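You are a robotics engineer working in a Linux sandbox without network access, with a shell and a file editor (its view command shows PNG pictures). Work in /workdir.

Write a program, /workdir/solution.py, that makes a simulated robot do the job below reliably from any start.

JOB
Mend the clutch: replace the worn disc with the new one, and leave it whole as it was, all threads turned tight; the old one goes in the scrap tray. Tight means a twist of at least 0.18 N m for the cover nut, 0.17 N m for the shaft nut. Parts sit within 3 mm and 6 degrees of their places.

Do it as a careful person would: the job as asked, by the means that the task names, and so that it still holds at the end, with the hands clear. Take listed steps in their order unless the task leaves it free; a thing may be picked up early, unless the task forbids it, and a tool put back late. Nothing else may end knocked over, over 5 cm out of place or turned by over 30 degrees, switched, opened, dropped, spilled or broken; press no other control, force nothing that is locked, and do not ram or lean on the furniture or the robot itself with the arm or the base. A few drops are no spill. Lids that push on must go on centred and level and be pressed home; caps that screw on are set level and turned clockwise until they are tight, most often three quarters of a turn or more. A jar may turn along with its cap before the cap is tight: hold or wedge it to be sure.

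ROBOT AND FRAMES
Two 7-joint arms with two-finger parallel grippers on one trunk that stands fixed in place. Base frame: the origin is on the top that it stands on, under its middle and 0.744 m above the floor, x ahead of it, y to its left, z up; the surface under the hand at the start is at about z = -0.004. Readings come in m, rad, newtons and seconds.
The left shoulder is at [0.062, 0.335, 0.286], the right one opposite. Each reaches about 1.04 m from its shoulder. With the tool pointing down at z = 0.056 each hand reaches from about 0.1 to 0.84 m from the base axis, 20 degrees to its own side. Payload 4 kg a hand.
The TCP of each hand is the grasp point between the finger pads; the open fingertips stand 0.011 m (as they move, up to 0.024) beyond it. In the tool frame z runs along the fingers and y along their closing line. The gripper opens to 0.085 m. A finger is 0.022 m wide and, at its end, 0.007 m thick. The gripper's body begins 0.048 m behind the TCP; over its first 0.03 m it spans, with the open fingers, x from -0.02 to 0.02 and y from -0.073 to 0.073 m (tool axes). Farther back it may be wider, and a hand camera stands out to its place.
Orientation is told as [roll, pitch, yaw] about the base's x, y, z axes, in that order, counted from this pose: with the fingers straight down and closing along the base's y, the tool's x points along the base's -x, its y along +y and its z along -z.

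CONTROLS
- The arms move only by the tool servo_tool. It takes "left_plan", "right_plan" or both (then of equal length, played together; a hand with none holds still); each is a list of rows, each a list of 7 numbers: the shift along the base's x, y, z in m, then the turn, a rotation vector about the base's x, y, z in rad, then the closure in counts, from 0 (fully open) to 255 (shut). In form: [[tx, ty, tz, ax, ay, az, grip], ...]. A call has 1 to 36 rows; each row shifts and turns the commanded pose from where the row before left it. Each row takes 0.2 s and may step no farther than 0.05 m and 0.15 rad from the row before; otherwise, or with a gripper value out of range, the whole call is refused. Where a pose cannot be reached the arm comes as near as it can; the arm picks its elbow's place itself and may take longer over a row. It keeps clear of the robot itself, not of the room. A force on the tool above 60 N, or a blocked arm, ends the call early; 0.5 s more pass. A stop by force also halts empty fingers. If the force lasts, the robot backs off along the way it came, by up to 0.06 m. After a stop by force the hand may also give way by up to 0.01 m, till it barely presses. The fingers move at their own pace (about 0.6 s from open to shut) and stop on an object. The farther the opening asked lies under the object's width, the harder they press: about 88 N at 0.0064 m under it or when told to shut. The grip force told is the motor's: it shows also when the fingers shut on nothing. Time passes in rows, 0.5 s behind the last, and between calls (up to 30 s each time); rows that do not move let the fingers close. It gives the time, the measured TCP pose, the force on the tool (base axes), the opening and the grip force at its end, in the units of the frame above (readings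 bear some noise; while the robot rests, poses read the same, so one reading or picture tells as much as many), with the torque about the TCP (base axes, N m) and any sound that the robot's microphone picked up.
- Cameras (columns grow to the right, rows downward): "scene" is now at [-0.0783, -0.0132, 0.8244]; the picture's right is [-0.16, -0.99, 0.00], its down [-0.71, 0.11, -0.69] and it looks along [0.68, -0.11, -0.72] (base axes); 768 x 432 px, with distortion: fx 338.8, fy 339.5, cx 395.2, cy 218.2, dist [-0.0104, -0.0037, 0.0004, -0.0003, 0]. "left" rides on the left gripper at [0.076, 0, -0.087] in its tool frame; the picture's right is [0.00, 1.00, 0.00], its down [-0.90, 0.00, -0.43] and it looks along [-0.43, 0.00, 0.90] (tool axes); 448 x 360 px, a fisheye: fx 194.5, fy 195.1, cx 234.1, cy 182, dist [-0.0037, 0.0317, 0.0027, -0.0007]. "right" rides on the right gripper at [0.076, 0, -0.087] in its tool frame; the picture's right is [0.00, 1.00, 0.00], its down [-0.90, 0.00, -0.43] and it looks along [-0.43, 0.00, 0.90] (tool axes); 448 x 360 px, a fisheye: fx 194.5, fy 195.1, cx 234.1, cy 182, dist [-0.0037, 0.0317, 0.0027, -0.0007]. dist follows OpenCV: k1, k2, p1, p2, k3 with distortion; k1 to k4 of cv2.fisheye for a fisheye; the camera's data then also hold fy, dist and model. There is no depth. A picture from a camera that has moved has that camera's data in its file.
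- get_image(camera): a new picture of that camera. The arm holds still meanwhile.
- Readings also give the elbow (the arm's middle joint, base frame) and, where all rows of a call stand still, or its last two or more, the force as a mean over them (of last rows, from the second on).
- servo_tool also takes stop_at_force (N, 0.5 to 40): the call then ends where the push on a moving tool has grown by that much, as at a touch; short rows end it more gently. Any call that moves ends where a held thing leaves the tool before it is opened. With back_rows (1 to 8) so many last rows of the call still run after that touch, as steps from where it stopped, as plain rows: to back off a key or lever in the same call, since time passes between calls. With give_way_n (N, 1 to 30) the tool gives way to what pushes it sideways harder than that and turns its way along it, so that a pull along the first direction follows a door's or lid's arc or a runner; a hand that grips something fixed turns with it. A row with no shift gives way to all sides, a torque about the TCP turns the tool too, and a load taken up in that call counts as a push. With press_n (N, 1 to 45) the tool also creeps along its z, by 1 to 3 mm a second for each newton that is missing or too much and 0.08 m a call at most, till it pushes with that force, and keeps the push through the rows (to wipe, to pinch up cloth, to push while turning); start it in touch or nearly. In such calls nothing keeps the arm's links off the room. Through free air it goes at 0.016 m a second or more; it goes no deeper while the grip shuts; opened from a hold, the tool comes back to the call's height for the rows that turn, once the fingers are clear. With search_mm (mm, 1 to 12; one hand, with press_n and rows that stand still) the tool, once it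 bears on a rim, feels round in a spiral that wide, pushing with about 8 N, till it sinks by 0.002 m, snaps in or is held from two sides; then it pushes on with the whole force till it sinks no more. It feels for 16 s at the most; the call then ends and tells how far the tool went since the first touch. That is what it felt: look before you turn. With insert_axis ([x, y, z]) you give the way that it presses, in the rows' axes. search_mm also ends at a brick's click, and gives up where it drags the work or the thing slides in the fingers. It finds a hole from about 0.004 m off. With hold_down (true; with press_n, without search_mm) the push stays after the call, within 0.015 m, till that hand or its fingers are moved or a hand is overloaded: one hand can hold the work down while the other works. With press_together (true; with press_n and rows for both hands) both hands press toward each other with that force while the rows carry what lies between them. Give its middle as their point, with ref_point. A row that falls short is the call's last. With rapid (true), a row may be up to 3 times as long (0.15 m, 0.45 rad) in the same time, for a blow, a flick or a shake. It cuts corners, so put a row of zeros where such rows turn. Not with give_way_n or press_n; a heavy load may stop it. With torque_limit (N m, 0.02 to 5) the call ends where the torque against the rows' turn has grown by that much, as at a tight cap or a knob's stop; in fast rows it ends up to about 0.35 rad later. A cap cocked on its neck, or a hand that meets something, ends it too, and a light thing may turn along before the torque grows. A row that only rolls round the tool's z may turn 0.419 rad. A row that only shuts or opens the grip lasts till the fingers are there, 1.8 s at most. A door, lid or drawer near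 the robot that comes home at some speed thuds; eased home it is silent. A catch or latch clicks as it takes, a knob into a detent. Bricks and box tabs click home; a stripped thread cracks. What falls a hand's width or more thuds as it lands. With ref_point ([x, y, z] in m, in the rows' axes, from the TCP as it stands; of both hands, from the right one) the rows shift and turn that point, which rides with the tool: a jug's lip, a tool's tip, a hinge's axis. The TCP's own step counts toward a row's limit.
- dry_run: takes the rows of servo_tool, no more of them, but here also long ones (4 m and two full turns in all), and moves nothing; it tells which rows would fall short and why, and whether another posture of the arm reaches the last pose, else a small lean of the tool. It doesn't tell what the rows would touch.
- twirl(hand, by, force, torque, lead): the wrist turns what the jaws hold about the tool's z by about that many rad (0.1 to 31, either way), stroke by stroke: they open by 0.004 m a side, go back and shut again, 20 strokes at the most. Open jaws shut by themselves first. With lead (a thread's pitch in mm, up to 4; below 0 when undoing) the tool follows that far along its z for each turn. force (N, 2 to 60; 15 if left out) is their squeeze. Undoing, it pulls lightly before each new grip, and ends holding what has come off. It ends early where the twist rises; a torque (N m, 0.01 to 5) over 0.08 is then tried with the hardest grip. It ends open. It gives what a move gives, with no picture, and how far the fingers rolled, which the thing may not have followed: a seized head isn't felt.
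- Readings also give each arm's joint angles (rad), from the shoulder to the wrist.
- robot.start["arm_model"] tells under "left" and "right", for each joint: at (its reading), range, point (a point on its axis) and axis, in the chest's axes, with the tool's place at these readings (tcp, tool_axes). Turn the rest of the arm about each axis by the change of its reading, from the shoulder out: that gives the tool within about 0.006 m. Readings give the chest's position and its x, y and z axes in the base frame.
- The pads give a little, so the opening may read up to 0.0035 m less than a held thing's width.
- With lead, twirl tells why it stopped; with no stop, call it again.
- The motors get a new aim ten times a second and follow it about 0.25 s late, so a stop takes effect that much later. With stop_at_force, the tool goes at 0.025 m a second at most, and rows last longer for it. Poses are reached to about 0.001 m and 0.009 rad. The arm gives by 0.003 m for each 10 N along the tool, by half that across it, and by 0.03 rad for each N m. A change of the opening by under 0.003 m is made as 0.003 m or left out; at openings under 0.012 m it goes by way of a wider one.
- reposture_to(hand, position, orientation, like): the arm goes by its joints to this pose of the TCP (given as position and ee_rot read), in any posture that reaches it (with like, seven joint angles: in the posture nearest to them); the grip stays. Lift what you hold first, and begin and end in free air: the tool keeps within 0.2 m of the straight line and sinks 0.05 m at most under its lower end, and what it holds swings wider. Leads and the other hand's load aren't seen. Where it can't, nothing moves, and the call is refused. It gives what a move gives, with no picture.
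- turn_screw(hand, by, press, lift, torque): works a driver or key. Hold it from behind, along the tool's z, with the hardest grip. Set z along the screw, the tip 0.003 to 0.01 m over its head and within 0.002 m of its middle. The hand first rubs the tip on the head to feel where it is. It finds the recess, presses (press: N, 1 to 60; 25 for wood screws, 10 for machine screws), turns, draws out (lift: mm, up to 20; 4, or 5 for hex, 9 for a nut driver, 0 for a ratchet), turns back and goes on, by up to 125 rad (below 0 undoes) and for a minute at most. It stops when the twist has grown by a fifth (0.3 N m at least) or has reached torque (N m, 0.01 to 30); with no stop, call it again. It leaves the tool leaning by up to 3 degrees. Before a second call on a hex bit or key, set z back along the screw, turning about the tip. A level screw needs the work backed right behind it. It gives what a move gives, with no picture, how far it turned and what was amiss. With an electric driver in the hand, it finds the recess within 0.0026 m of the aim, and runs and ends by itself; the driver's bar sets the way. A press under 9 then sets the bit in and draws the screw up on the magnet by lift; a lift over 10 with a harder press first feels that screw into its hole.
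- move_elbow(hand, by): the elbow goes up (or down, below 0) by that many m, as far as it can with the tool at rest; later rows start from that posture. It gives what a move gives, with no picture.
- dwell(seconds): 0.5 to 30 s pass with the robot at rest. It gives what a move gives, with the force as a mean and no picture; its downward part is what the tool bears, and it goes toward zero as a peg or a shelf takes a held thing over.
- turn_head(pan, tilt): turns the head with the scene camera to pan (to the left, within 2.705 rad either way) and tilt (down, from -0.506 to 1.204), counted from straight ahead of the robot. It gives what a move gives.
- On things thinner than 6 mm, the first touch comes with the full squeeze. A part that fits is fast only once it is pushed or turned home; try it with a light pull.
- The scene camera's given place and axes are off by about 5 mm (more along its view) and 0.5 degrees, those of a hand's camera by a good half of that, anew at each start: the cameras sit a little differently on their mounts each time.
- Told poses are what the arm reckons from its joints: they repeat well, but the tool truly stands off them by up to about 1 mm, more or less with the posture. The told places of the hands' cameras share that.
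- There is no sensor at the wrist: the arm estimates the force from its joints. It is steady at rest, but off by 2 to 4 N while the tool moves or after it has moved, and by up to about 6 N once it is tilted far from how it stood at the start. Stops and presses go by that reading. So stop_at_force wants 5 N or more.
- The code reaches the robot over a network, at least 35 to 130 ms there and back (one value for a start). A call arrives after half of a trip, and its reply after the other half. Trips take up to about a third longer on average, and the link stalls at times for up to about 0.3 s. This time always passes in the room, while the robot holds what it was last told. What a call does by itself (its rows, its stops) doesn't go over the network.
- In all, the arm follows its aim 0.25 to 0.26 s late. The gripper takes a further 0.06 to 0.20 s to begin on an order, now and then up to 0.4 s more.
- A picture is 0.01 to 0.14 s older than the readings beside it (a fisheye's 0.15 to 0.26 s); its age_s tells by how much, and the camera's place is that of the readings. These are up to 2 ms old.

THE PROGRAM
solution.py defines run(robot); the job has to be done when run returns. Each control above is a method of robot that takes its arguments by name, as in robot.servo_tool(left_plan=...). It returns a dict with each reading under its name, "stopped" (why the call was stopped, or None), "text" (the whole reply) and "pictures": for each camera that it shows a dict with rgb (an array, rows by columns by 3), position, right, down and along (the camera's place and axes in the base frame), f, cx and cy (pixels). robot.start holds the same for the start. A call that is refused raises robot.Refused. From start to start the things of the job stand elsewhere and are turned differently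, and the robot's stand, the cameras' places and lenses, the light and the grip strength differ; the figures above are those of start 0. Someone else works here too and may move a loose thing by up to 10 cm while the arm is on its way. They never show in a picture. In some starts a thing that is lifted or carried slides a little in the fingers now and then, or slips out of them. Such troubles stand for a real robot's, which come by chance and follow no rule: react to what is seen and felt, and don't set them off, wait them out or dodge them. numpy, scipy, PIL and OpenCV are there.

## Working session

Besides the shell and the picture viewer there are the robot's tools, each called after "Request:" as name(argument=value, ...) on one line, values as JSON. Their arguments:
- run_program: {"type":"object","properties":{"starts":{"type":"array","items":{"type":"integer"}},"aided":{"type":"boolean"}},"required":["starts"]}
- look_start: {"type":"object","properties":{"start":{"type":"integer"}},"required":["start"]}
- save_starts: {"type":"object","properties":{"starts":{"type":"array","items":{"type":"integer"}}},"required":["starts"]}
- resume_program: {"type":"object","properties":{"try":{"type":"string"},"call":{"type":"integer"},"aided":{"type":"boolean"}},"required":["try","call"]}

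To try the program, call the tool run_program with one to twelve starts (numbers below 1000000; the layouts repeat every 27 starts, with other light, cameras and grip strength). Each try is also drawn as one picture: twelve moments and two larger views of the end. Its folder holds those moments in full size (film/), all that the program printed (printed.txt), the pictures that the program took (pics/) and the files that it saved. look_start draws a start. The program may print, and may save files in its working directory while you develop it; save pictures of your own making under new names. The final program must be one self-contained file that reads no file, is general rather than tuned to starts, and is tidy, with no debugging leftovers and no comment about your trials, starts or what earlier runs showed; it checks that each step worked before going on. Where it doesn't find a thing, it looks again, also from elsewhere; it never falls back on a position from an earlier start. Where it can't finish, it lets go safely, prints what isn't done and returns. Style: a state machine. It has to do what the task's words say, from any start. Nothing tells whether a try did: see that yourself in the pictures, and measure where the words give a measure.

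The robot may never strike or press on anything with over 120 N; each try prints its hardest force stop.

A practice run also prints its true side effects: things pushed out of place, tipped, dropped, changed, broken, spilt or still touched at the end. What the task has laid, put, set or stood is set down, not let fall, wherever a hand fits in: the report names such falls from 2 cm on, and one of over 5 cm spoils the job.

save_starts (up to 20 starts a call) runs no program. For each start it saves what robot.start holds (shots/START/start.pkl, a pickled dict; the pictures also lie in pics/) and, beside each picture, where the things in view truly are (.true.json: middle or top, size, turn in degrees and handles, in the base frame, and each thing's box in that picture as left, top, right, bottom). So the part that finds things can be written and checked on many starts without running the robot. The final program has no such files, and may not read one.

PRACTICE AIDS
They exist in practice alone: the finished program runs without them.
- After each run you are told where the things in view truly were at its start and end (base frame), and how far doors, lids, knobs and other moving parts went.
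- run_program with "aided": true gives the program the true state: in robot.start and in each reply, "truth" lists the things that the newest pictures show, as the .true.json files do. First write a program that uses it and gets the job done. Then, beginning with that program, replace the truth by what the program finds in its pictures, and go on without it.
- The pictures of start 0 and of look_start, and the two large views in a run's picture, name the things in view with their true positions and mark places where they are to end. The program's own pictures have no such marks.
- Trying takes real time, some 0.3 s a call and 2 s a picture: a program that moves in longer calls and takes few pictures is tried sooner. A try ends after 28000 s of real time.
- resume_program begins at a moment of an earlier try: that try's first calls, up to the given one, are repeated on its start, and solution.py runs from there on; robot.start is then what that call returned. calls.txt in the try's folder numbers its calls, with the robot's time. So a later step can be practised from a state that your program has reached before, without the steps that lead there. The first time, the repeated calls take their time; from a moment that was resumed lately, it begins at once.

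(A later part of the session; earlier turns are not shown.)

Request:
run_program(starts=[424,425,426,427,428,429,430,431,432,433,434,435])

```text
start 424: the program ran to its end; ended at 1828 s after 1000 calls; force stops 0; side effects: none; picture: runs/062_start424/film.png
truly, at the start (base frame, m): new disc middle [0.84, 0.214, 0.004], turned 159.0 degrees; clutch cover middle [0.689, -0.31, 0.063], turned 93.0 degrees; belt pulley middle [0.689, -0.31, 0.107], turned 93.0 degrees; cover nut middle [0.693, -0.386, 0.056], turned 93.0 degrees; cover nut middle [0.685, -0.234, 0.056], turned 93.0 degrees; shaft nut middle [0.689, -0.31, 0.124], turned -56.0 degrees; scrap tray top [0.824, -0.05, -0.003], turned 165.0 degrees; leaflet middle [0.528, 0.052, 0.125], turned -87.0 degrees; zip sample middle [0.224, -0.621, 0.013], turned -87.0 degrees; button fly sample middle [0.221, -0.56, 0.011], turned -87.0 degrees; waistband patch middle [0.282, -0.697, 0.011], turned -87.0 degrees; sample rest middle [0.225, -0.64, 0.001], turned -87.0 degrees; pocket sample middle [0.184, -0.702, 0.011], turned -87.0 degrees; felt washer middle [0.288, 0.103, 0.013], turned -87.0 degrees; felt washer middle [0.284, 0.164, 0.013], turned -87.0 degrees; eyelet bar middle [0.316, -0.089, 0.002], turned -87.0 degrees
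truly, at the end (base frame, m): new disc middle [0.689, -0.31, 0.038], turned 105.0 degrees; clutch cover middle [0.689, -0.31, 0.063], turned 93.0 degrees; belt pulley middle [0.688, -0.31, 0.107], turned 94.0 degrees; cover nut middle [0.693, -0.386, 0.056], turned 18.0 degrees; cover nut middle [0.685, -0.234, 0.056], turned -17.0 degrees; shaft nut middle [0.689, -0.31, 0.124], turned 165.0 degrees; worn disc middle [0.827, -0.058, 0.008], turned 96.0 degrees; scrap tray top [0.824, -0.05, -0.003], turned 165.0 degrees; leaflet middle [0.32, 0.962, 0.125], turned -87.0 degrees; leaflet middle [0.454, -0.833, 0.125], turned -87.0 degrees; waistband patch middle [0.282, -0.697, 0.011], turned -87.0 degrees; trims board middle [0.238, -0.915, 0.013], turned -87.0 degrees; pocket sample middle [0.184, -0.702, 0.011], turned -87.0 degrees
The new disc is in, the nuts are tight and the worn disc lies in the scrap tray.

start 425: the program ran to its end; ended at 1578 s after 837 calls; force stops 0; side effects: none; picture: runs/062_start425/film.png
truly, at the start (base frame, m): new disc middle [0.84, -0.235, 0.007], turned 106.0 degrees; clutch cover middle [0.658, -0.293, 0.068], turned 89.0 degrees; belt pulley middle [0.658, -0.293, 0.113], turned 89.0 degrees; cover nut middle [0.656, -0.372, 0.062], turned 67.0 degrees; cover nut middle [0.659, -0.215, 0.062], turned 24.0 degrees; shaft nut middle [0.658, -0.293, 0.13], turned 89.0 degrees; scrap tray top [0.825, 0.024, 0.0], turned 58.0 degrees; leaflet middle [0.524, 0.079, 0.133], turned -91.0 degrees; leaflet middle [0.443, -0.359, 0.133], turned 89.0 degrees; tension nut middle [0.281, -0.239, 0.012], turned -91.0 degrees; tension nut middle [0.28, -0.301, 0.012], turned -91.0 degrees; tension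 nut middle [0.278, -0.363, 0.012], turned -91.0 degrees; beehive spring middle [0.219, -0.238, 0.013], turned -91.0 degrees; beehive spring middle [0.218, -0.3, 0.013], turned -91.0 degrees; spring board middle [0.218, -0.3, 0.0], turned -91.0 degrees; beehive spring middle [0.217, -0.362, 0.013], turned -91.0 degrees
truly, at the end (base frame, m): new disc middle [0.658, -0.294, 0.042], turned 118.0 degrees; clutch spring middle [0.658, -0.294, 0.062], turned 89.0 degrees; clutch cover middle [0.658, -0.293, 0.068], turned 89.0 degrees; spacer collar middle [0.658, -0.293, 0.098], turned 88.0 degrees; belt pulley middle [0.658, -0.293, 0.113], turned 89.0 degrees; cover nut middle [0.656, -0.372, 0.06], turned -18.0 degrees; cover nut middle [0.659, -0.215, 0.06], turned 176.0 degrees; shaft nut middle [0.658, -0.293, 0.13], turned -109.0 degrees; worn disc middle [0.82, 0.023, 0.011], turned 136.0 degrees; scrap tray top [0.825, 0.024, 0.0], turned 58.0 degrees; leaflet middle [0.387, -0.798, 0.133], turned -91.0 degrees; leaflet middle [0.381, 1.002, 0.133], turned -91.0 degrees; trims board middle [0.165, -0.864, 0.016], turned -91.0 degrees; waistband patch middle [0.223, -0.652, 0.014], turned -91.0 degrees; leaflet middle [0.405, 0.561, 0.133], turned 89.0 degrees
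scrap worn disc: it slipped out of the fingers
The new disc is in, the nuts are tight and the worn disc lies in the scrap tray.

start 426: the program ran to its end; ended at 2013 s after 1288 calls; force stops 0; side effects: none; picture: runs/062_start426/film.png
truly, at the start (base frame, m): new disc middle [0.194, 0.151, 0.009], turned 49.0 degrees; clutch cover middle [0.313, 0.399, 0.067], turned -94.0 degrees; belt pulley middle [0.313, 0.399, 0.11], turned -94.0 degrees; cover nut middle [0.318, 0.473, 0.06], turned -94.0 degrees; cover nut middle [0.308, 0.324, 0.06], turned -94.0 degrees; shaft nut middle [0.313, 0.399, 0.126], turned -94.0 degrees; scrap tray top [0.161, -0.076, 0.003], turned -31.0 degrees; leaflet middle [0.428, 0.02, 0.135], turned 86.0 degrees; leaflet middle [0.531, 0.454, 0.135], turned -94.0 degrees; scrap tray middle [0.161, -0.076, 0.01], turned -31.0 degrees; eyelet bar middle [0.655, 0.134, 0.008], turned 86.0 degrees; felt washer middle [0.665, -0.066, 0.017], turned 86.0 degrees; felt washer middle [0.662, -0.122, 0.017], turned 86.0 degrees
truly, at the end (base frame, m): clutch cover middle [0.313, 0.399, 0.067], turned -94.0 degrees; belt pulley middle [0.313, 0.399, 0.11], turned -95.0 degrees; cover nut middle [0.318, 0.473, 0.06], turned -180.0 degrees; cover nut middle [0.308, 0.324, 0.06], turned -88.0 degrees; shaft nut middle [0.313, 0.399, 0.126], turned -51.0 degrees; worn disc middle [0.161, -0.077, 0.013], turned 50.0 degrees; scrap tray top [0.161, -0.077, 0.003], turned -31.0 degrees; square mast middle [0.346, 0.877, 0.105], turned -94.0 degrees; overlock cone middle [0.143, 0.841, 0.046], turned -94.0 degrees; leaflet middle [0.524, -0.909, 0.135], turned 86.0 degrees
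unwinding the left arm: it found no way there; nothing moved
unwinding the left arm: it found no way there; nothing moved
unwinding the left arm: it found no way there; nothing moved
unwinding the left arm: it found no way there; nothing moved
pick_up cover: it slipped out of the fingers
pick_up cover nut: it is not where it was
The new disc is in, the nuts are tight and the worn disc lies in the scrap tray.

start 427: the program ran to its end; ended at 1866 s after 1061 calls; force stops 0; side effects: none; picture: runs/062_start427/film.png
truly, at the start (base frame, m): new disc middle [0.735, -0.096, 0.007], turned 81.0 degrees; clutch cover middle [0.665, -0.284, 0.067], turned 90.0 degrees; belt pulley middle [0.665, -0.284, 0.112], turned 90.0 degrees; cover nut middle [0.664, -0.363, 0.06], turned 90.0 degrees; cover nut middle [0.665, -0.206, 0.062], turned -92.0 degrees; shaft nut middle [0.665, -0.284, 0.13], turned 90.0 degrees; scrap tray top [0.786, 0.081, 0.0], turned 96.0 degrees; leaflet middle [0.462, -0.358, 0.123], turned 95.0 degrees; leaflet middle [0.526, 0.087, 0.123], turned -90.0 degrees; felt washer middle [0.29, 0.152, 0.016], turned -90.0 degrees; felt washer middle [0.291, 0.213, 0.016], turned -90.0 degrees; tension nut middle [0.283, -0.355, 0.013], turned -90.0 degrees; eyelet bar middle [0.307, -0.042, 0.006], turned -90.0 degrees; tension disc middle [0.228, 0.152, 0.016], turned -90.0 degrees; tension nut middle [0.283, -0.296, 0.013], turned -90.0 degrees; felt washer middle [0.291, 0.275, 0.016], turned -90.0 degrees
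truly, at the end (base frame, m): clutch cover middle [0.664, -0.285, 0.067], turned 89.0 degrees; belt pulley middle [0.665, -0.284, 0.112], turned 88.0 degrees; cover nut middle [0.664, -0.363, 0.06], turned -83.0 degrees; cover nut middle [0.665, -0.206, 0.06], turned 5.0 degrees; shaft nut middle [0.665, -0.284, 0.13], turned 94.0 degrees; worn disc middle [0.785, 0.085, 0.011], turned 100.0 degrees; scrap tray top [0.786, 0.081, 0.0], turned 96.0 degrees; leaflet middle [0.399, -0.792, 0.123], turned -90.0 degrees; leaflet middle [0.374, 1.008, 0.123], turned -90.0 degrees; trims board middle [0.178, -0.861, 0.016], turned -90.0 degrees; waistband patch middle [0.234, -0.653, 0.014], turned -90.0 degrees; leaflet middle [0.403, 0.568, 0.123], turned 90.0 degrees
fit cover nut: it slipped out of the fingers
fit pulley: it slipped out of the fingers
The new disc is in, the nuts are tight and the worn disc lies in the scrap tray.

start 428: the program ran to its end; ended at 1497 s after 823 calls; force stops 0; side effects: none; picture: runs/062_start428/film.png
truly, at the start (base frame, m): clutch cover middle [0.666, -0.255, 0.069], turned 88.0 degrees; belt pulley middle [0.666, -0.255, 0.114], turned 88.0 degrees; cover nut middle [0.663, -0.333, 0.062], turned -103.0 degrees; cover nut middle [0.669, -0.177, 0.062], turned 88.0 degrees; shaft nut middle [0.666, -0.255, 0.131], turned 88.0 degrees; scrap tray top [0.802, 0.006, 0.002], turned 24.0 degrees; leaflet middle [0.54, 0.12, 0.128], turned -92.0 degrees; leaflet middle [0.458, -0.314, 0.128], turned 93.0 degrees; tension nut middle [0.288, -0.254, 0.014], turned -92.0 degrees; tension nut middle [0.291, -0.191, 0.014], turned -92.0 degrees; tension nut middle [0.286, -0.317, 0.014], turned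 -92.0 degrees; felt washer middle [0.305, 0.195, 0.017], turned -92.0 degrees; beehive spring middle [0.226, -0.252, 0.016], turned -92.0 degrees; felt washer middle [0.308, 0.255, 0.017], turned -92.0 degrees; beehive spring middle [0.228, -0.189, 0.016], turned -92.0 degrees; beehive spring middle [0.223, -0.314, 0.016], turned -92.0 degrees
truly, at the end (base frame, m): new disc middle [0.667, -0.255, 0.044], turned 9.0 degrees; clutch cover middle [0.666, -0.255, 0.069], turned 88.0 degrees; belt pulley middle [0.666, -0.255, 0.114], turned 87.0 degrees; cover nut middle [0.663, -0.333, 0.062], turned -14.0 degrees; cover nut middle [0.669, -0.177, 0.062], turned -162.0 degrees; shaft nut middle [0.666, -0.255, 0.131], turned -141.0 degrees; worn disc middle [0.796, 0.004, 0.013], turned 90.0 degrees; scrap tray top [0.802, 0.006, 0.002], turned 24.0 degrees; leaflet middle [0.383, -0.754, 0.128], turned -92.0 degrees; leaflet middle [0.42, 1.046, 0.128], turned -92.0 degrees; trims board middle [0.16, -0.814, 0.017], turned -92.0 degrees; leaflet middle [0.434, 0.605, 0.128], turned 88.0 degrees
The new disc is in, the nuts are tight and the worn disc lies in the scrap tray.

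start 429: the program ran to its end; ended at 1723 s after 984 calls; force stops 0; side effects: none; picture: runs/062_start429/film.png
truly, at the start (base frame, m): new disc middle [0.821, -0.189, 0.008], turned -133.0 degrees; clutch cover middle [0.686, -0.329, 0.068], turned 94.0 degrees; belt pulley middle [0.686, -0.329, 0.112], turned 94.0 degrees; cover nut middle [0.691, -0.406, 0.06], turned 94.0 degrees; cover nut middle [0.68, -0.253, 0.06], turned 94.0 degrees; shaft nut middle [0.686, -0.329, 0.128], turned 94.0 degrees; scrap tray top [0.743, 0.169, 0.002], turned -135.0 degrees; leaflet middle [0.502, -0.392, 0.121], turned 90.0 degrees; leaflet middle [0.518, 0.029, 0.121], turned -86.0 degrees; tension nut middle [0.304, -0.372, 0.015], turned -86.0 degrees; tension nut middle [0.308, -0.428, 0.015], turned -86.0 degrees; tension nut middle [0.3, -0.316, 0.015], turned -86.0 degrees; beehive spring middle [0.248, -0.376, 0.015], turned -86.0 degrees; beehive spring middle [0.252, -0.432, 0.015], turned -86.0 degrees; beehive spring middle [0.244, -0.32, 0.015], turned -86.0 degrees; spring board middle [0.248, -0.376, 0.003], turned -86.0 degrees
truly, at the end (base frame, m): new disc middle [0.686, -0.329, 0.043], turned -129.0 degrees; clutch cover middle [0.686, -0.329, 0.068], turned 94.0 degrees; belt pulley middle [0.686, -0.33, 0.112], turned 95.0 degrees; cover nut middle [0.691, -0.406, 0.06], turned -54.0 degrees; cover nut middle [0.68, -0.253, 0.06], turned -60.0 degrees; shaft nut middle [0.686, -0.329, 0.128], turned 72.0 degrees; leaflet middle [0.292, 0.935, 0.121], turned -86.0 degrees; leaflet middle [0.462, -0.857, 0.121], turned -86.0 degrees; waistband patch middle [0.288, -0.732, 0.016], turned -86.0 degrees; pocket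 sample middle [0.189, -0.739, 0.016], turned -86.0 degrees; trims board middle [0.247, -0.943, 0.018], turned -86.0 degrees; zip sample middle [0.228, -0.647, 0.018], turned -86.0 degrees; sample rest middle [0.229, -0.668, 0.006], turned -86.0 degrees
The new disc is in, the nuts are tight and the worn disc lies in the scrap tray.

start 430: the program ran to its end; ended at 1850 s after 1009 calls; force stops 0; side effects: none; picture: runs/062_start430/film.png
truly, at the start (base frame, m): new disc middle [0.197, -0.173, 0.011], turned -34.0 degrees; clutch cover middle [0.262, 0.259, 0.072], turned -84.0 degrees; belt pulley middle [0.262, 0.259, 0.117], turned -84.0 degrees; cover nut middle [0.255, 0.338, 0.065], turned -84.0 degrees; cover nut middle [0.27, 0.181, 0.065], turned -84.0 degrees; shaft nut middle [0.262, 0.259, 0.137], turned 83.0 degrees; scrap tray top [0.175, 0.076, 0.004], turned -161.0 degrees; leaflet middle [0.44, -0.095, 0.136], turned 96.0 degrees; leaflet middle [0.468, 0.35, 0.136], turned -84.0 degrees; square mast middle [0.215, 0.737, 0.115], turned -84.0 degrees; scrap tray middle [0.175, 0.076, 0.011], turned -161.0 degrees; leaflet middle [0.472, 0.793, 0.136], turned 96.0 degrees; overlock cone middle [0.11, 0.676, 0.046], turned -84.0 degrees
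truly, at the end (base frame, m): new disc middle [0.263, 0.26, 0.046], turned 112.0 degrees; clutch cover middle [0.263, 0.26, 0.072], turned -84.0 degrees; belt pulley middle [0.263, 0.26, 0.117], turned -84.0 degrees; cover nut middle [0.255, 0.338, 0.065], turned 123.0 degrees; cover nut middle [0.27, 0.181, 0.065], turned -179.0 degrees; shaft nut middle [0.262, 0.259, 0.135], turned -63.0 degrees; worn disc middle [0.176, 0.075, 0.015], turned -66.0 degrees; scrap tray top [0.175, 0.076, 0.004], turned -161.0 degrees; square mast middle [0.215, 0.737, 0.115], turned -84.0 degrees; leaflet middle [0.472, 0.793, 0.136], turned 96.0 degrees; overlock cone middle [0.101, 0.766, 0.046], turned -84.0 degrees; mast block middle [0.215, 0.737, 0.014], turned -84.0 degrees; overlock cone middle [0.11, 0.676, 0.046], turned -84.0 degrees
The new disc is in, the nuts are tight and the worn disc lies in the scrap tray.

start 431: the program ran to its end; ended at 1947 s after 1074 calls; force stops 0; side effects: none; picture: runs/062_start431/film.png
truly, at the start (base frame, m): new disc middle [0.768, -0.103, 0.005], turned 145.0 degrees; clutch cover middle [0.686, -0.308, 0.065], turned 94.0 degrees; belt pulley middle [0.686, -0.308, 0.109], turned 94.0 degrees; cover nut middle [0.691, -0.384, 0.058], turned 117.0 degrees; cover nut middle [0.68, -0.231, 0.057], turned 94.0 degrees; shaft nut middle [0.686, -0.308, 0.126], turned -34.0 degrees; scrap tray top [0.835, 0.149, -0.001], turned 59.0 degrees; leaflet middle [0.519, 0.052, 0.125], turned -86.0 degrees; leaflet middle [0.465, -0.391, 0.125], turned 96.0 degrees; tension nut middle [0.308, -0.349, 0.012], turned -86.0 degrees; tension nut middle [0.313, -0.41, 0.012], turned -86.0 degrees; felt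 washer middle [0.282, 0.095, 0.015], turned -86.0 degrees; tension nut middle [0.304, -0.288, 0.012], turned -86.0 degrees; felt washer middle [0.277, 0.16, 0.015], turned -86.0 degrees; beehive spring middle [0.248, -0.353, 0.012], turned -86.0 degrees; beehive spring middle [0.252, -0.414, 0.012], turned -86.0 degrees
truly, at the end (base frame, m): new disc middle [0.686, -0.308, 0.04], turned 128.0 degrees; clutch spring middle [0.685, -0.309, 0.059], turned 79.0 degrees; clutch cover middle [0.686, -0.308, 0.065], turned 94.0 degrees; spacer collar middle [0.686, -0.308, 0.094], turned 93.0 degrees; belt pulley middle [0.686, -0.308, 0.109], turned 99.0 degrees; cover nut middle [0.691, -0.384, 0.057], turned -18.0 degrees; cover nut middle [0.68, -0.231, 0.057], turned -80.0 degrees; shaft nut middle [0.686, -0.308, 0.125], turned 112.0 degrees; worn disc middle [0.836, 0.151, 0.009], turned 131.0 degrees; scrap tray top [0.835, 0.149, -0.001], turned 59.0 degrees; leaflet middle [0.296, 0.958, 0.125], turned -86.0 degrees; leaflet middle [0.46, -0.835, 0.125], turned -86.0 degrees; waistband patch middle [0.286, -0.709, 0.012], turned -86.0 degrees; pocket sample middle [0.188, -0.716, 0.012], turned -86.0 degrees; trims board middle [0.245, -0.92, 0.012], turned -86.0 degrees
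park spring: it slipped out of the fingers
pick_up worn disc: the fingers did not find it
The new disc is in, the nuts are tight and the worn disc lies in the scrap tray.

start 432: the program ran to its end; ended at 1766 s after 959 calls; force stops 0; side effects: none; picture: runs/062_start432/film.png
truly, at the start (base frame, m): new disc middle [0.768, -0.04, 0.006], turned -172.0 degrees; clutch cover middle [0.646, -0.316, 0.064], turned 88.0 degrees; belt pulley middle [0.646, -0.316, 0.106], turned 88.0 degrees; cover nut middle [0.643, -0.39, 0.057], turned -117.0 degrees; cover nut middle [0.649, -0.242, 0.057], turned -55.0 degrees; shaft nut middle [0.646, -0.316, 0.123], turned 55.0 degrees; leaflet middle [0.519, 0.059, 0.135], turned -92.0 degrees; leaflet middle [0.43, -0.377, 0.135], turned 88.0 degrees; tension nut middle [0.262, -0.316, 0.013], turned -92.0 degrees; tension nut middle [0.265, -0.259, 0.013], turned -92.0 degrees; tension nut middle [0.26, -0.372, 0.013], turned -92.0 degrees; beehive spring middle [0.206, -0.313, 0.015], turned -92.0 degrees; beehive spring middle [0.208, -0.257, 0.015], turned -92.0 degrees; beehive spring middle [0.203, -0.37, 0.015], turned -92.0 degrees; spring board middle [0.206, -0.313, 0.001], turned -92.0 degrees; felt washer middle [0.282, 0.136, 0.015], turned -92.0 degrees
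truly, at the end (base frame, m): new disc middle [0.646, -0.316, 0.04], turned 166.0 degrees; clutch cover middle [0.646, -0.316, 0.064], turned 88.0 degrees; belt pulley middle [0.646, -0.316, 0.106], turned 88.0 degrees; cover nut middle [0.643, -0.39, 0.057], turned -35.0 degrees; cover nut middle [0.649, -0.242, 0.057], turned -71.0 degrees; shaft nut middle [0.646, -0.316, 0.122], turned -33.0 degrees; worn disc middle [0.765, 0.132, 0.01], turned 152.0 degrees; scrap tray top [0.769, 0.137, 0.0], turned 82.0 degrees; leaflet middle [0.365, -0.815, 0.135], turned -92.0 degrees; leaflet middle [0.396, 0.985, 0.135], turned -92.0 degrees; waistband patch middle [0.206, -0.669, 0.014], turned -92.0 degrees; trims board middle [0.141, -0.876, 0.015], turned -92.0 degrees
The new disc is in, the nuts are tight and the worn disc lies in the scrap tray.

start 433: the program ran to its end; ended at 1468 s after 850 calls; force stops 0; side effects: none; picture: runs/062_start433/film.png
truly, at the start (base frame, m): clutch cover middle [0.703, -0.328, 0.06], turned 95.0 degrees; belt pulley middle [0.703, -0.328, 0.103], turned 95.0 degrees; cover nut middle [0.71, -0.402, 0.053], turned 95.0 degrees; cover nut middle [0.696, -0.254, 0.055], turned -33.0 degrees; shaft nut middle [0.703, -0.328, 0.12], turned 95.0 degrees; scrap tray top [0.827, -0.071, -0.004], turned 144.0 degrees; leaflet middle [0.527, 0.027, 0.131], turned -85.0 degrees; leaflet middle [0.497, -0.418, 0.131], turned 95.0 degrees; tension nut middle [0.33, -0.379, 0.009], turned -85.0 degrees; tension nut middle [0.324, -0.316, 0.009], turned -85.0 degrees; tension nut middle [0.336, -0.442, 0.009], turned -85.0 degrees; beehive spring middle [0.267, -0.385, 0.01], turned -85.0 degrees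; beehive spring middle [0.261, -0.322, 0.01], turned -85.0 degrees; beehive spring middle [0.273, -0.448, 0.01], turned -85.0 degrees; spring board middle [0.267, -0.385, -0.003], turned -85.0 degrees; seat bush middle [0.204, -0.391, 0.006], turned -85.0 degrees
truly, at the end (base frame, m): clutch cover middle [0.703, -0.329, 0.06], turned 95.0 degrees; belt pulley middle [0.703, -0.328, 0.103], turned 86.0 degrees; cover nut middle [0.71, -0.402, 0.053], turned 105.0 degrees; cover nut middle [0.696, -0.254, 0.053], turned 27.0 degrees; shaft nut middle [0.703, -0.328, 0.12], turned -96.0 degrees; worn disc middle [0.831, -0.079, 0.006], turned 98.0 degrees; scrap tray top [0.827, -0.071, -0.004], turned 144.0 degrees; leaflet middle [0.28, 0.927, 0.131], turned -85.0 degrees; leaflet middle [0.492, -0.861, 0.131], turned -85.0 degrees; waistband patch middle [0.315, -0.731, 0.013], turned -85.0 degrees; pocket sample middle [0.214, -0.741, 0.013], turned -85.0 degrees; zip sample middle [0.253, -0.659, 0.014], turned -85.0 degrees; trims board middle [0.279, -0.952, 0.01], turned -85.0 degrees; sample rest middle [0.254, -0.678, 0.001], turned -85.0 degrees
park spring: it slipped out of the fingers
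pick_up pulley: it is not where it was
The new disc is in, the nuts are tight and the worn disc lies in the scrap tray.

start 434: the program ran to its end; ended at 1479 s after 810 calls; force stops 0; side effects: none; picture: runs/062_start434/film.png
truly, at the start (base frame, m): new disc middle [0.969, 0.155, 0.004], turned -82.0 degrees; clutch cover middle [0.658, -0.284, 0.062], turned 85.0 degrees; belt pulley middle [0.658, -0.284, 0.105], turned 85.0 degrees; cover nut middle [0.651, -0.359, 0.056], turned 143.0 degrees; cover nut middle [0.664, -0.209, 0.056], turned -32.0 degrees; shaft nut middle [0.658, -0.284, 0.122], turned -128.0 degrees; leaflet middle [0.547, 0.096, 0.123], turned -95.0 degrees; leaflet middle [0.456, -0.336, 0.123], turned 82.0 degrees; tension nut middle [0.278, -0.268, 0.009], turned -95.0 degrees; tension nut middle [0.283, -0.208, 0.009], turned -95.0 degrees; tension nut middle [0.273, -0.328, 0.009], turned -95.0 degrees; beehive spring middle [0.218, -0.263, 0.01], turned -95.0 degrees; beehive spring middle [0.223, -0.203, 0.01], turned -95.0 degrees; beehive spring middle [0.213, -0.323, 0.01], turned -95.0 degrees; felt washer middle [0.318, 0.177, 0.013], turned -95.0 degrees; eyelet bar middle [0.319, -0.015, 0.003], turned -95.0 degrees
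truly, at the end (base frame, m): new disc middle [0.657, -0.285, 0.038], turned -143.0 degrees; clutch cover middle [0.658, -0.284, 0.062], turned 85.0 degrees; belt pulley middle [0.658, -0.284, 0.105], turned 104.0 degrees; cover nut middle [0.651, -0.359, 0.055], turned -133.0 degrees; cover nut middle [0.664, -0.209, 0.055], turned -36.0 degrees; shaft nut middle [0.658, -0.284, 0.122], turned 16.0 degrees; worn disc middle [0.782, 0.069, 0.008], turned 125.0 degrees; scrap tray top [0.781, 0.068, -0.003], turned 36.0 degrees; leaflet middle [0.355, -0.771, 0.123], turned -95.0 degrees; leaflet middle [0.464, 1.026, 0.123], turned -95.0 degrees; trims board middle [0.129, -0.823, 0.013], turned -95.0 degrees
pick_up pulley: it is not where it was
The new disc is in, the nuts are tight and the worn disc lies in the scrap tray.

start 435: the program ran to its end; ended at 1932 s after 1038 calls; force stops 0; side effects: none; picture: runs/062_start435/film.png
truly, at the start (base frame, m): new disc middle [0.867, 0.195, 0.004], turned 84.0 degrees; clutch cover middle [0.676, -0.276, 0.063], turned 85.0 degrees; belt pulley middle [0.676, -0.276, 0.107], turned 85.0 degrees; cover nut middle [0.669, -0.351, 0.056], turned 85.0 degrees; cover nut middle [0.682, -0.201, 0.056], turned 85.0 degrees; shaft nut middle [0.676, -0.276, 0.125], turned -84.0 degrees; leaflet middle [0.566, 0.105, 0.133], turned -95.0 degrees; felt washer middle [0.336, 0.188, 0.014], turned -95.0 degrees; felt washer middle [0.341, 0.249, 0.014], turned -95.0 degrees; leaflet middle [0.372, -0.762, 0.133], turned -95.0 degrees; tension disc middle [0.274, 0.193, 0.013], turned -95.0 degrees; eyelet bar middle [0.337, -0.006, 0.004], turned -95.0 degrees; tension disc middle [0.279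, 0.255, 0.013], turned -95.0 degrees; felt washer middle [0.347, 0.311, 0.014], turned -95.0 degrees; waistband patch middle [0.214, -0.61, 0.013], turned -95.0 degrees; disc board middle [0.279, 0.255, 0.004], turned -95.0 degrees
truly, at the end (base frame, m): clutch cover middle [0.676, -0.276, 0.063], turned 85.0 degrees; belt pulley middle [0.675, -0.276, 0.106], turned 85.0 degrees; cover nut middle [0.669, -0.351, 0.056], turned 130.0 degrees; cover nut middle [0.682, -0.201, 0.056], turned 70.0 degrees; shaft nut middle [0.676, -0.276, 0.123], turned 172.0 degrees; worn disc middle [0.789, -0.085, 0.008], turned 112.0 degrees; leaflet middle [0.372, -0.762, 0.133], turned -95.0 degrees; trims board middle [0.146, -0.813, 0.012], turned -95.0 degrees; leaflet middle [0.486, 1.035, 0.133], turned -95.0 degrees
park cover nut: it slipped out of the fingers
park cover nut: it slipped out of the fingers
The new disc is in, the nuts are tight and the worn disc lies in the scrap tray.
```

```bash
cd /workdir && cmp solution.py solution_061.py && echo same && python3 fitpics2.py 062 "{424:(.689,-.31,.063,.824,-.05),425:(.658,-.293,.068,.825,.024),426:(.313,.399,.067,.161,-.077),427:(.665,-.284,.067,.786,.081),428:(.666,-.255,.069,.802,.006),429:(.686,-.329,.068,.743,.169),430:(.262,.259,.072,.175,.076),431:(.686,-.308,.065,.835,.149),432:(.646,-.316,.064,.769,.137),433:(.703,-.328,.06,.827,-.071),434:(.658,-.284,.062,.781,.068),435:(.676,-.276,.063,.79,-.079)}"; ls -la v/a.png; cat fitpics2.py
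```

```text
same
-rw-r--r-- 1 agent agent 1379693 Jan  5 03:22 v/a.png
"""for each start: last picture with the spring on the shaft, last picture over the clutch, last near picture of the tray"""
exec(open('/workdir/pv.py').read())
run=sys.argv[1]; AX=eval(sys.argv[2]); ims=[]
for s,a in AX.items():
    V=[v for v in (view(f) for f in files(f'{run}_start{s}')[12:]) if v.cam!='scene']
    p=np.array(a[:3],float); tray=np.array([a[3],a[4],a[2]-.06]); best=None
    for v in V:
        c=crop(v,p,0.02,40); b,g,r=[c[...,i].astype(int) for i in range(3)]
        if ((b>r+18)&(b>g+12)).mean()>0.03 and (p-v.origin)@v.axes[2]>0: best=v
    last=[v for v in V if apart(v.tcp,p)<0.03][-1]
    tr=[v for v in V if apart(v.tcp,tray)<0.06][-1]
    for v,q,h in ((best,p,0.08),(last,p+[0,0,.02],0.11),(tr,tray,.11)):
        im=crop(v,q,h,150) if v else np.zeros((150,150,3),np.uint8)
        cv2.putText(im,f'{s} #{v.n if v else 0}',(3,12),0,.45,(0,255,255),1); ims.append(im)
sheet(ims,9)
```

View /workdir/v/a.png

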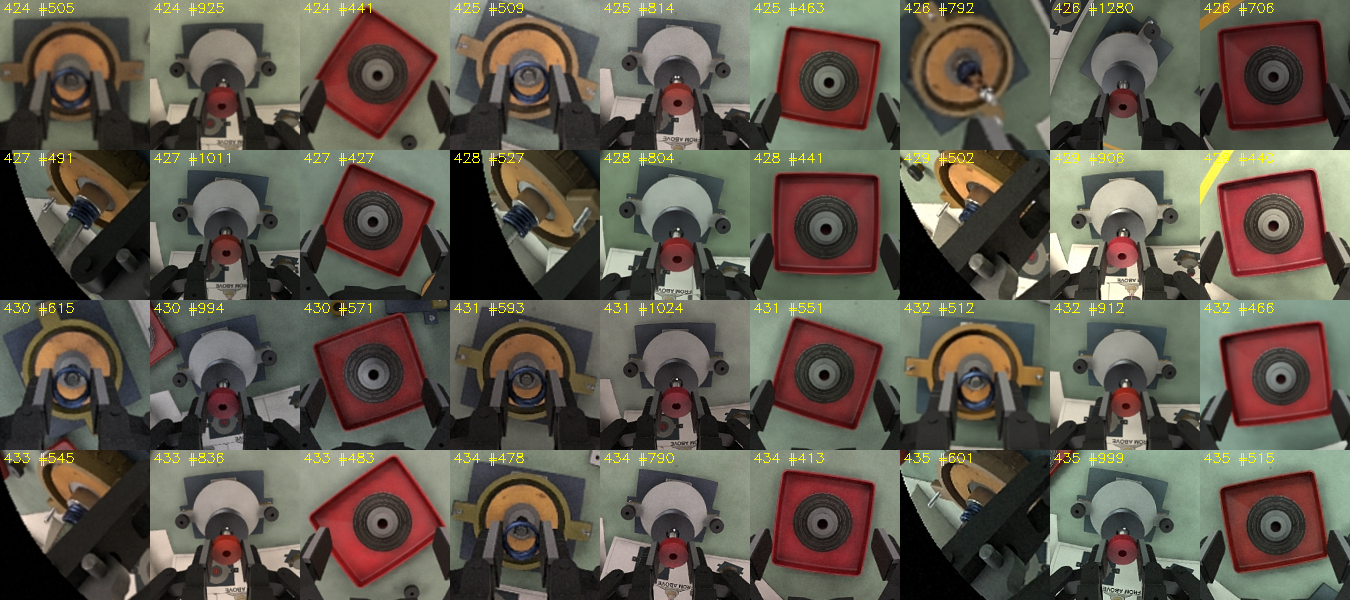

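```bash
cd /workdir && python3 -m py_compile solution.py && echo compiled && grep -nE "open\(|pickle|truth|imwrite|np\.load|np\.save" solution.py; for d in $(find . -maxdepth 3 -type d \( -name '061_start*' -o -name '062_start*' \) | sort); do echo "== $d: $(tail -n 1 $d/printed.txt)"; grep -iE "N m" $d/printed.txt | tr '\n' ';' | cut -c1-260; echo; done
```

```text
compiled
660:    def open(self, opening):
906:            arm.open(FULL_OPEN)
938:        arm.open(FULL_OPEN)
964:        arm.open(nut.width + 0.012)
1029:        self.use(arm).open(FULL_OPEN)
1037:        arm.open(part.width + (0.009 if self.blocked and not part.tipped else 0.016))
1056:            arm.open(part.width + 0.016)
1074:        taker.open(2 * nut.skirt + 0.016)
1079:            giver.open(nut.width + 0.014)
1085:            idle.open(2 * nut.radius + 0.019)
1119:        arm.open(FULL_OPEN)
1147:        arm.open(part.width + 0.012)
1172:        arm.open(nut.width / 2)
1199:            self.arm.open(max(self.arm.reading("opening"), self.part.width) + 0.012)
1215:            self.arm.open(self.arm.reading("opening") + 0.012)
1263:        arm.open(part.width + (0.01 if part.pitch else 0.014))
1331:            arm.open(nut.width + 0.009)
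1340:            arm.open(nut.width + 0.009)
1347:        arm.open(nut.width + 0.009)
1397:            arm.open(opening)
1432:        arm.open(part.width + 0.014)
1493:                arm.open(FULL_OPEN)
== ./runs/061_start412: The new disc is in, the nuts are tight and the worn disc lies in the scrap tray.

== ./runs/061_start413: The new disc is in, the nuts are tight and the worn disc lies in the scrap tray.

== ./runs/061_start414: The new disc is in, the nuts are tight and the worn disc lies in the scrap tray.

== ./runs/061_start415: The new disc is in, the nuts are tight and the worn disc lies in the scrap tray.

== ./runs/061_start416: The new disc is in, the nuts are tight and the worn disc lies in the scrap tray.

== ./runs/061_start417: The new disc is in, the nuts are tight and the worn disc lies in the scrap tray.

== ./runs/061_start418: The new disc is in, the nuts are tight and the worn disc lies in the scrap tray.

== ./runs/061_start419: The new disc is in, the nuts are tight and the worn disc lies in the scrap tray.

== ./runs/061_start420: The new disc is in, the nuts are tight and the worn disc lies in the scrap tray.

== ./runs/061_start421: The new disc is in, the nuts are tight and the worn disc lies in the scrap tray.

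== ./runs/061_start422: The new disc is in, the nuts are tight and the worn disc lies in the scrap tray.

== ./runs/061_start423: The new disc is in, the nuts are tight and the worn disc lies in the scrap tray.

== ./runs/062_start424: The new disc is in, the nuts are tight and the worn disc lies in the scrap tray.

== ./runs/062_start425: The new disc is in, the nuts are tight and the worn disc lies in the scrap tray.

== ./runs/062_start426: The new disc is in, the nuts are tight and the worn disc lies in the scrap tray.

== ./runs/062_start427: The new disc is in, the nuts are tight and the worn disc lies in the scrap tray.

== ./runs/062_start428: The new disc is in, the nuts are tight and the worn disc lies in the scrap tray.

== ./runs/062_start429: The new disc is in, the nuts are tight and the worn disc lies in the scrap tray.

== ./runs/062_start430: The new disc is in, the nuts are tight and the worn disc lies in the scrap tray.

== ./runs/062_start431: The new disc is in, the nuts are tight and the worn disc lies in the scrap tray.

== ./runs/062_start432: The new disc is in, the nuts are tight and the worn disc lies in the scrap tray.

== ./runs/062_start433: The new disc is in, the nuts are tight and the worn disc lies in the scrap tray.

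== ./runs/062_start434: The new disc is in, the nuts are tight and the worn disc lies in the scrap tray.

== ./runs/062_start435: The new disc is in, the nuts are tight and the worn disc lies in the scrap tray.
```

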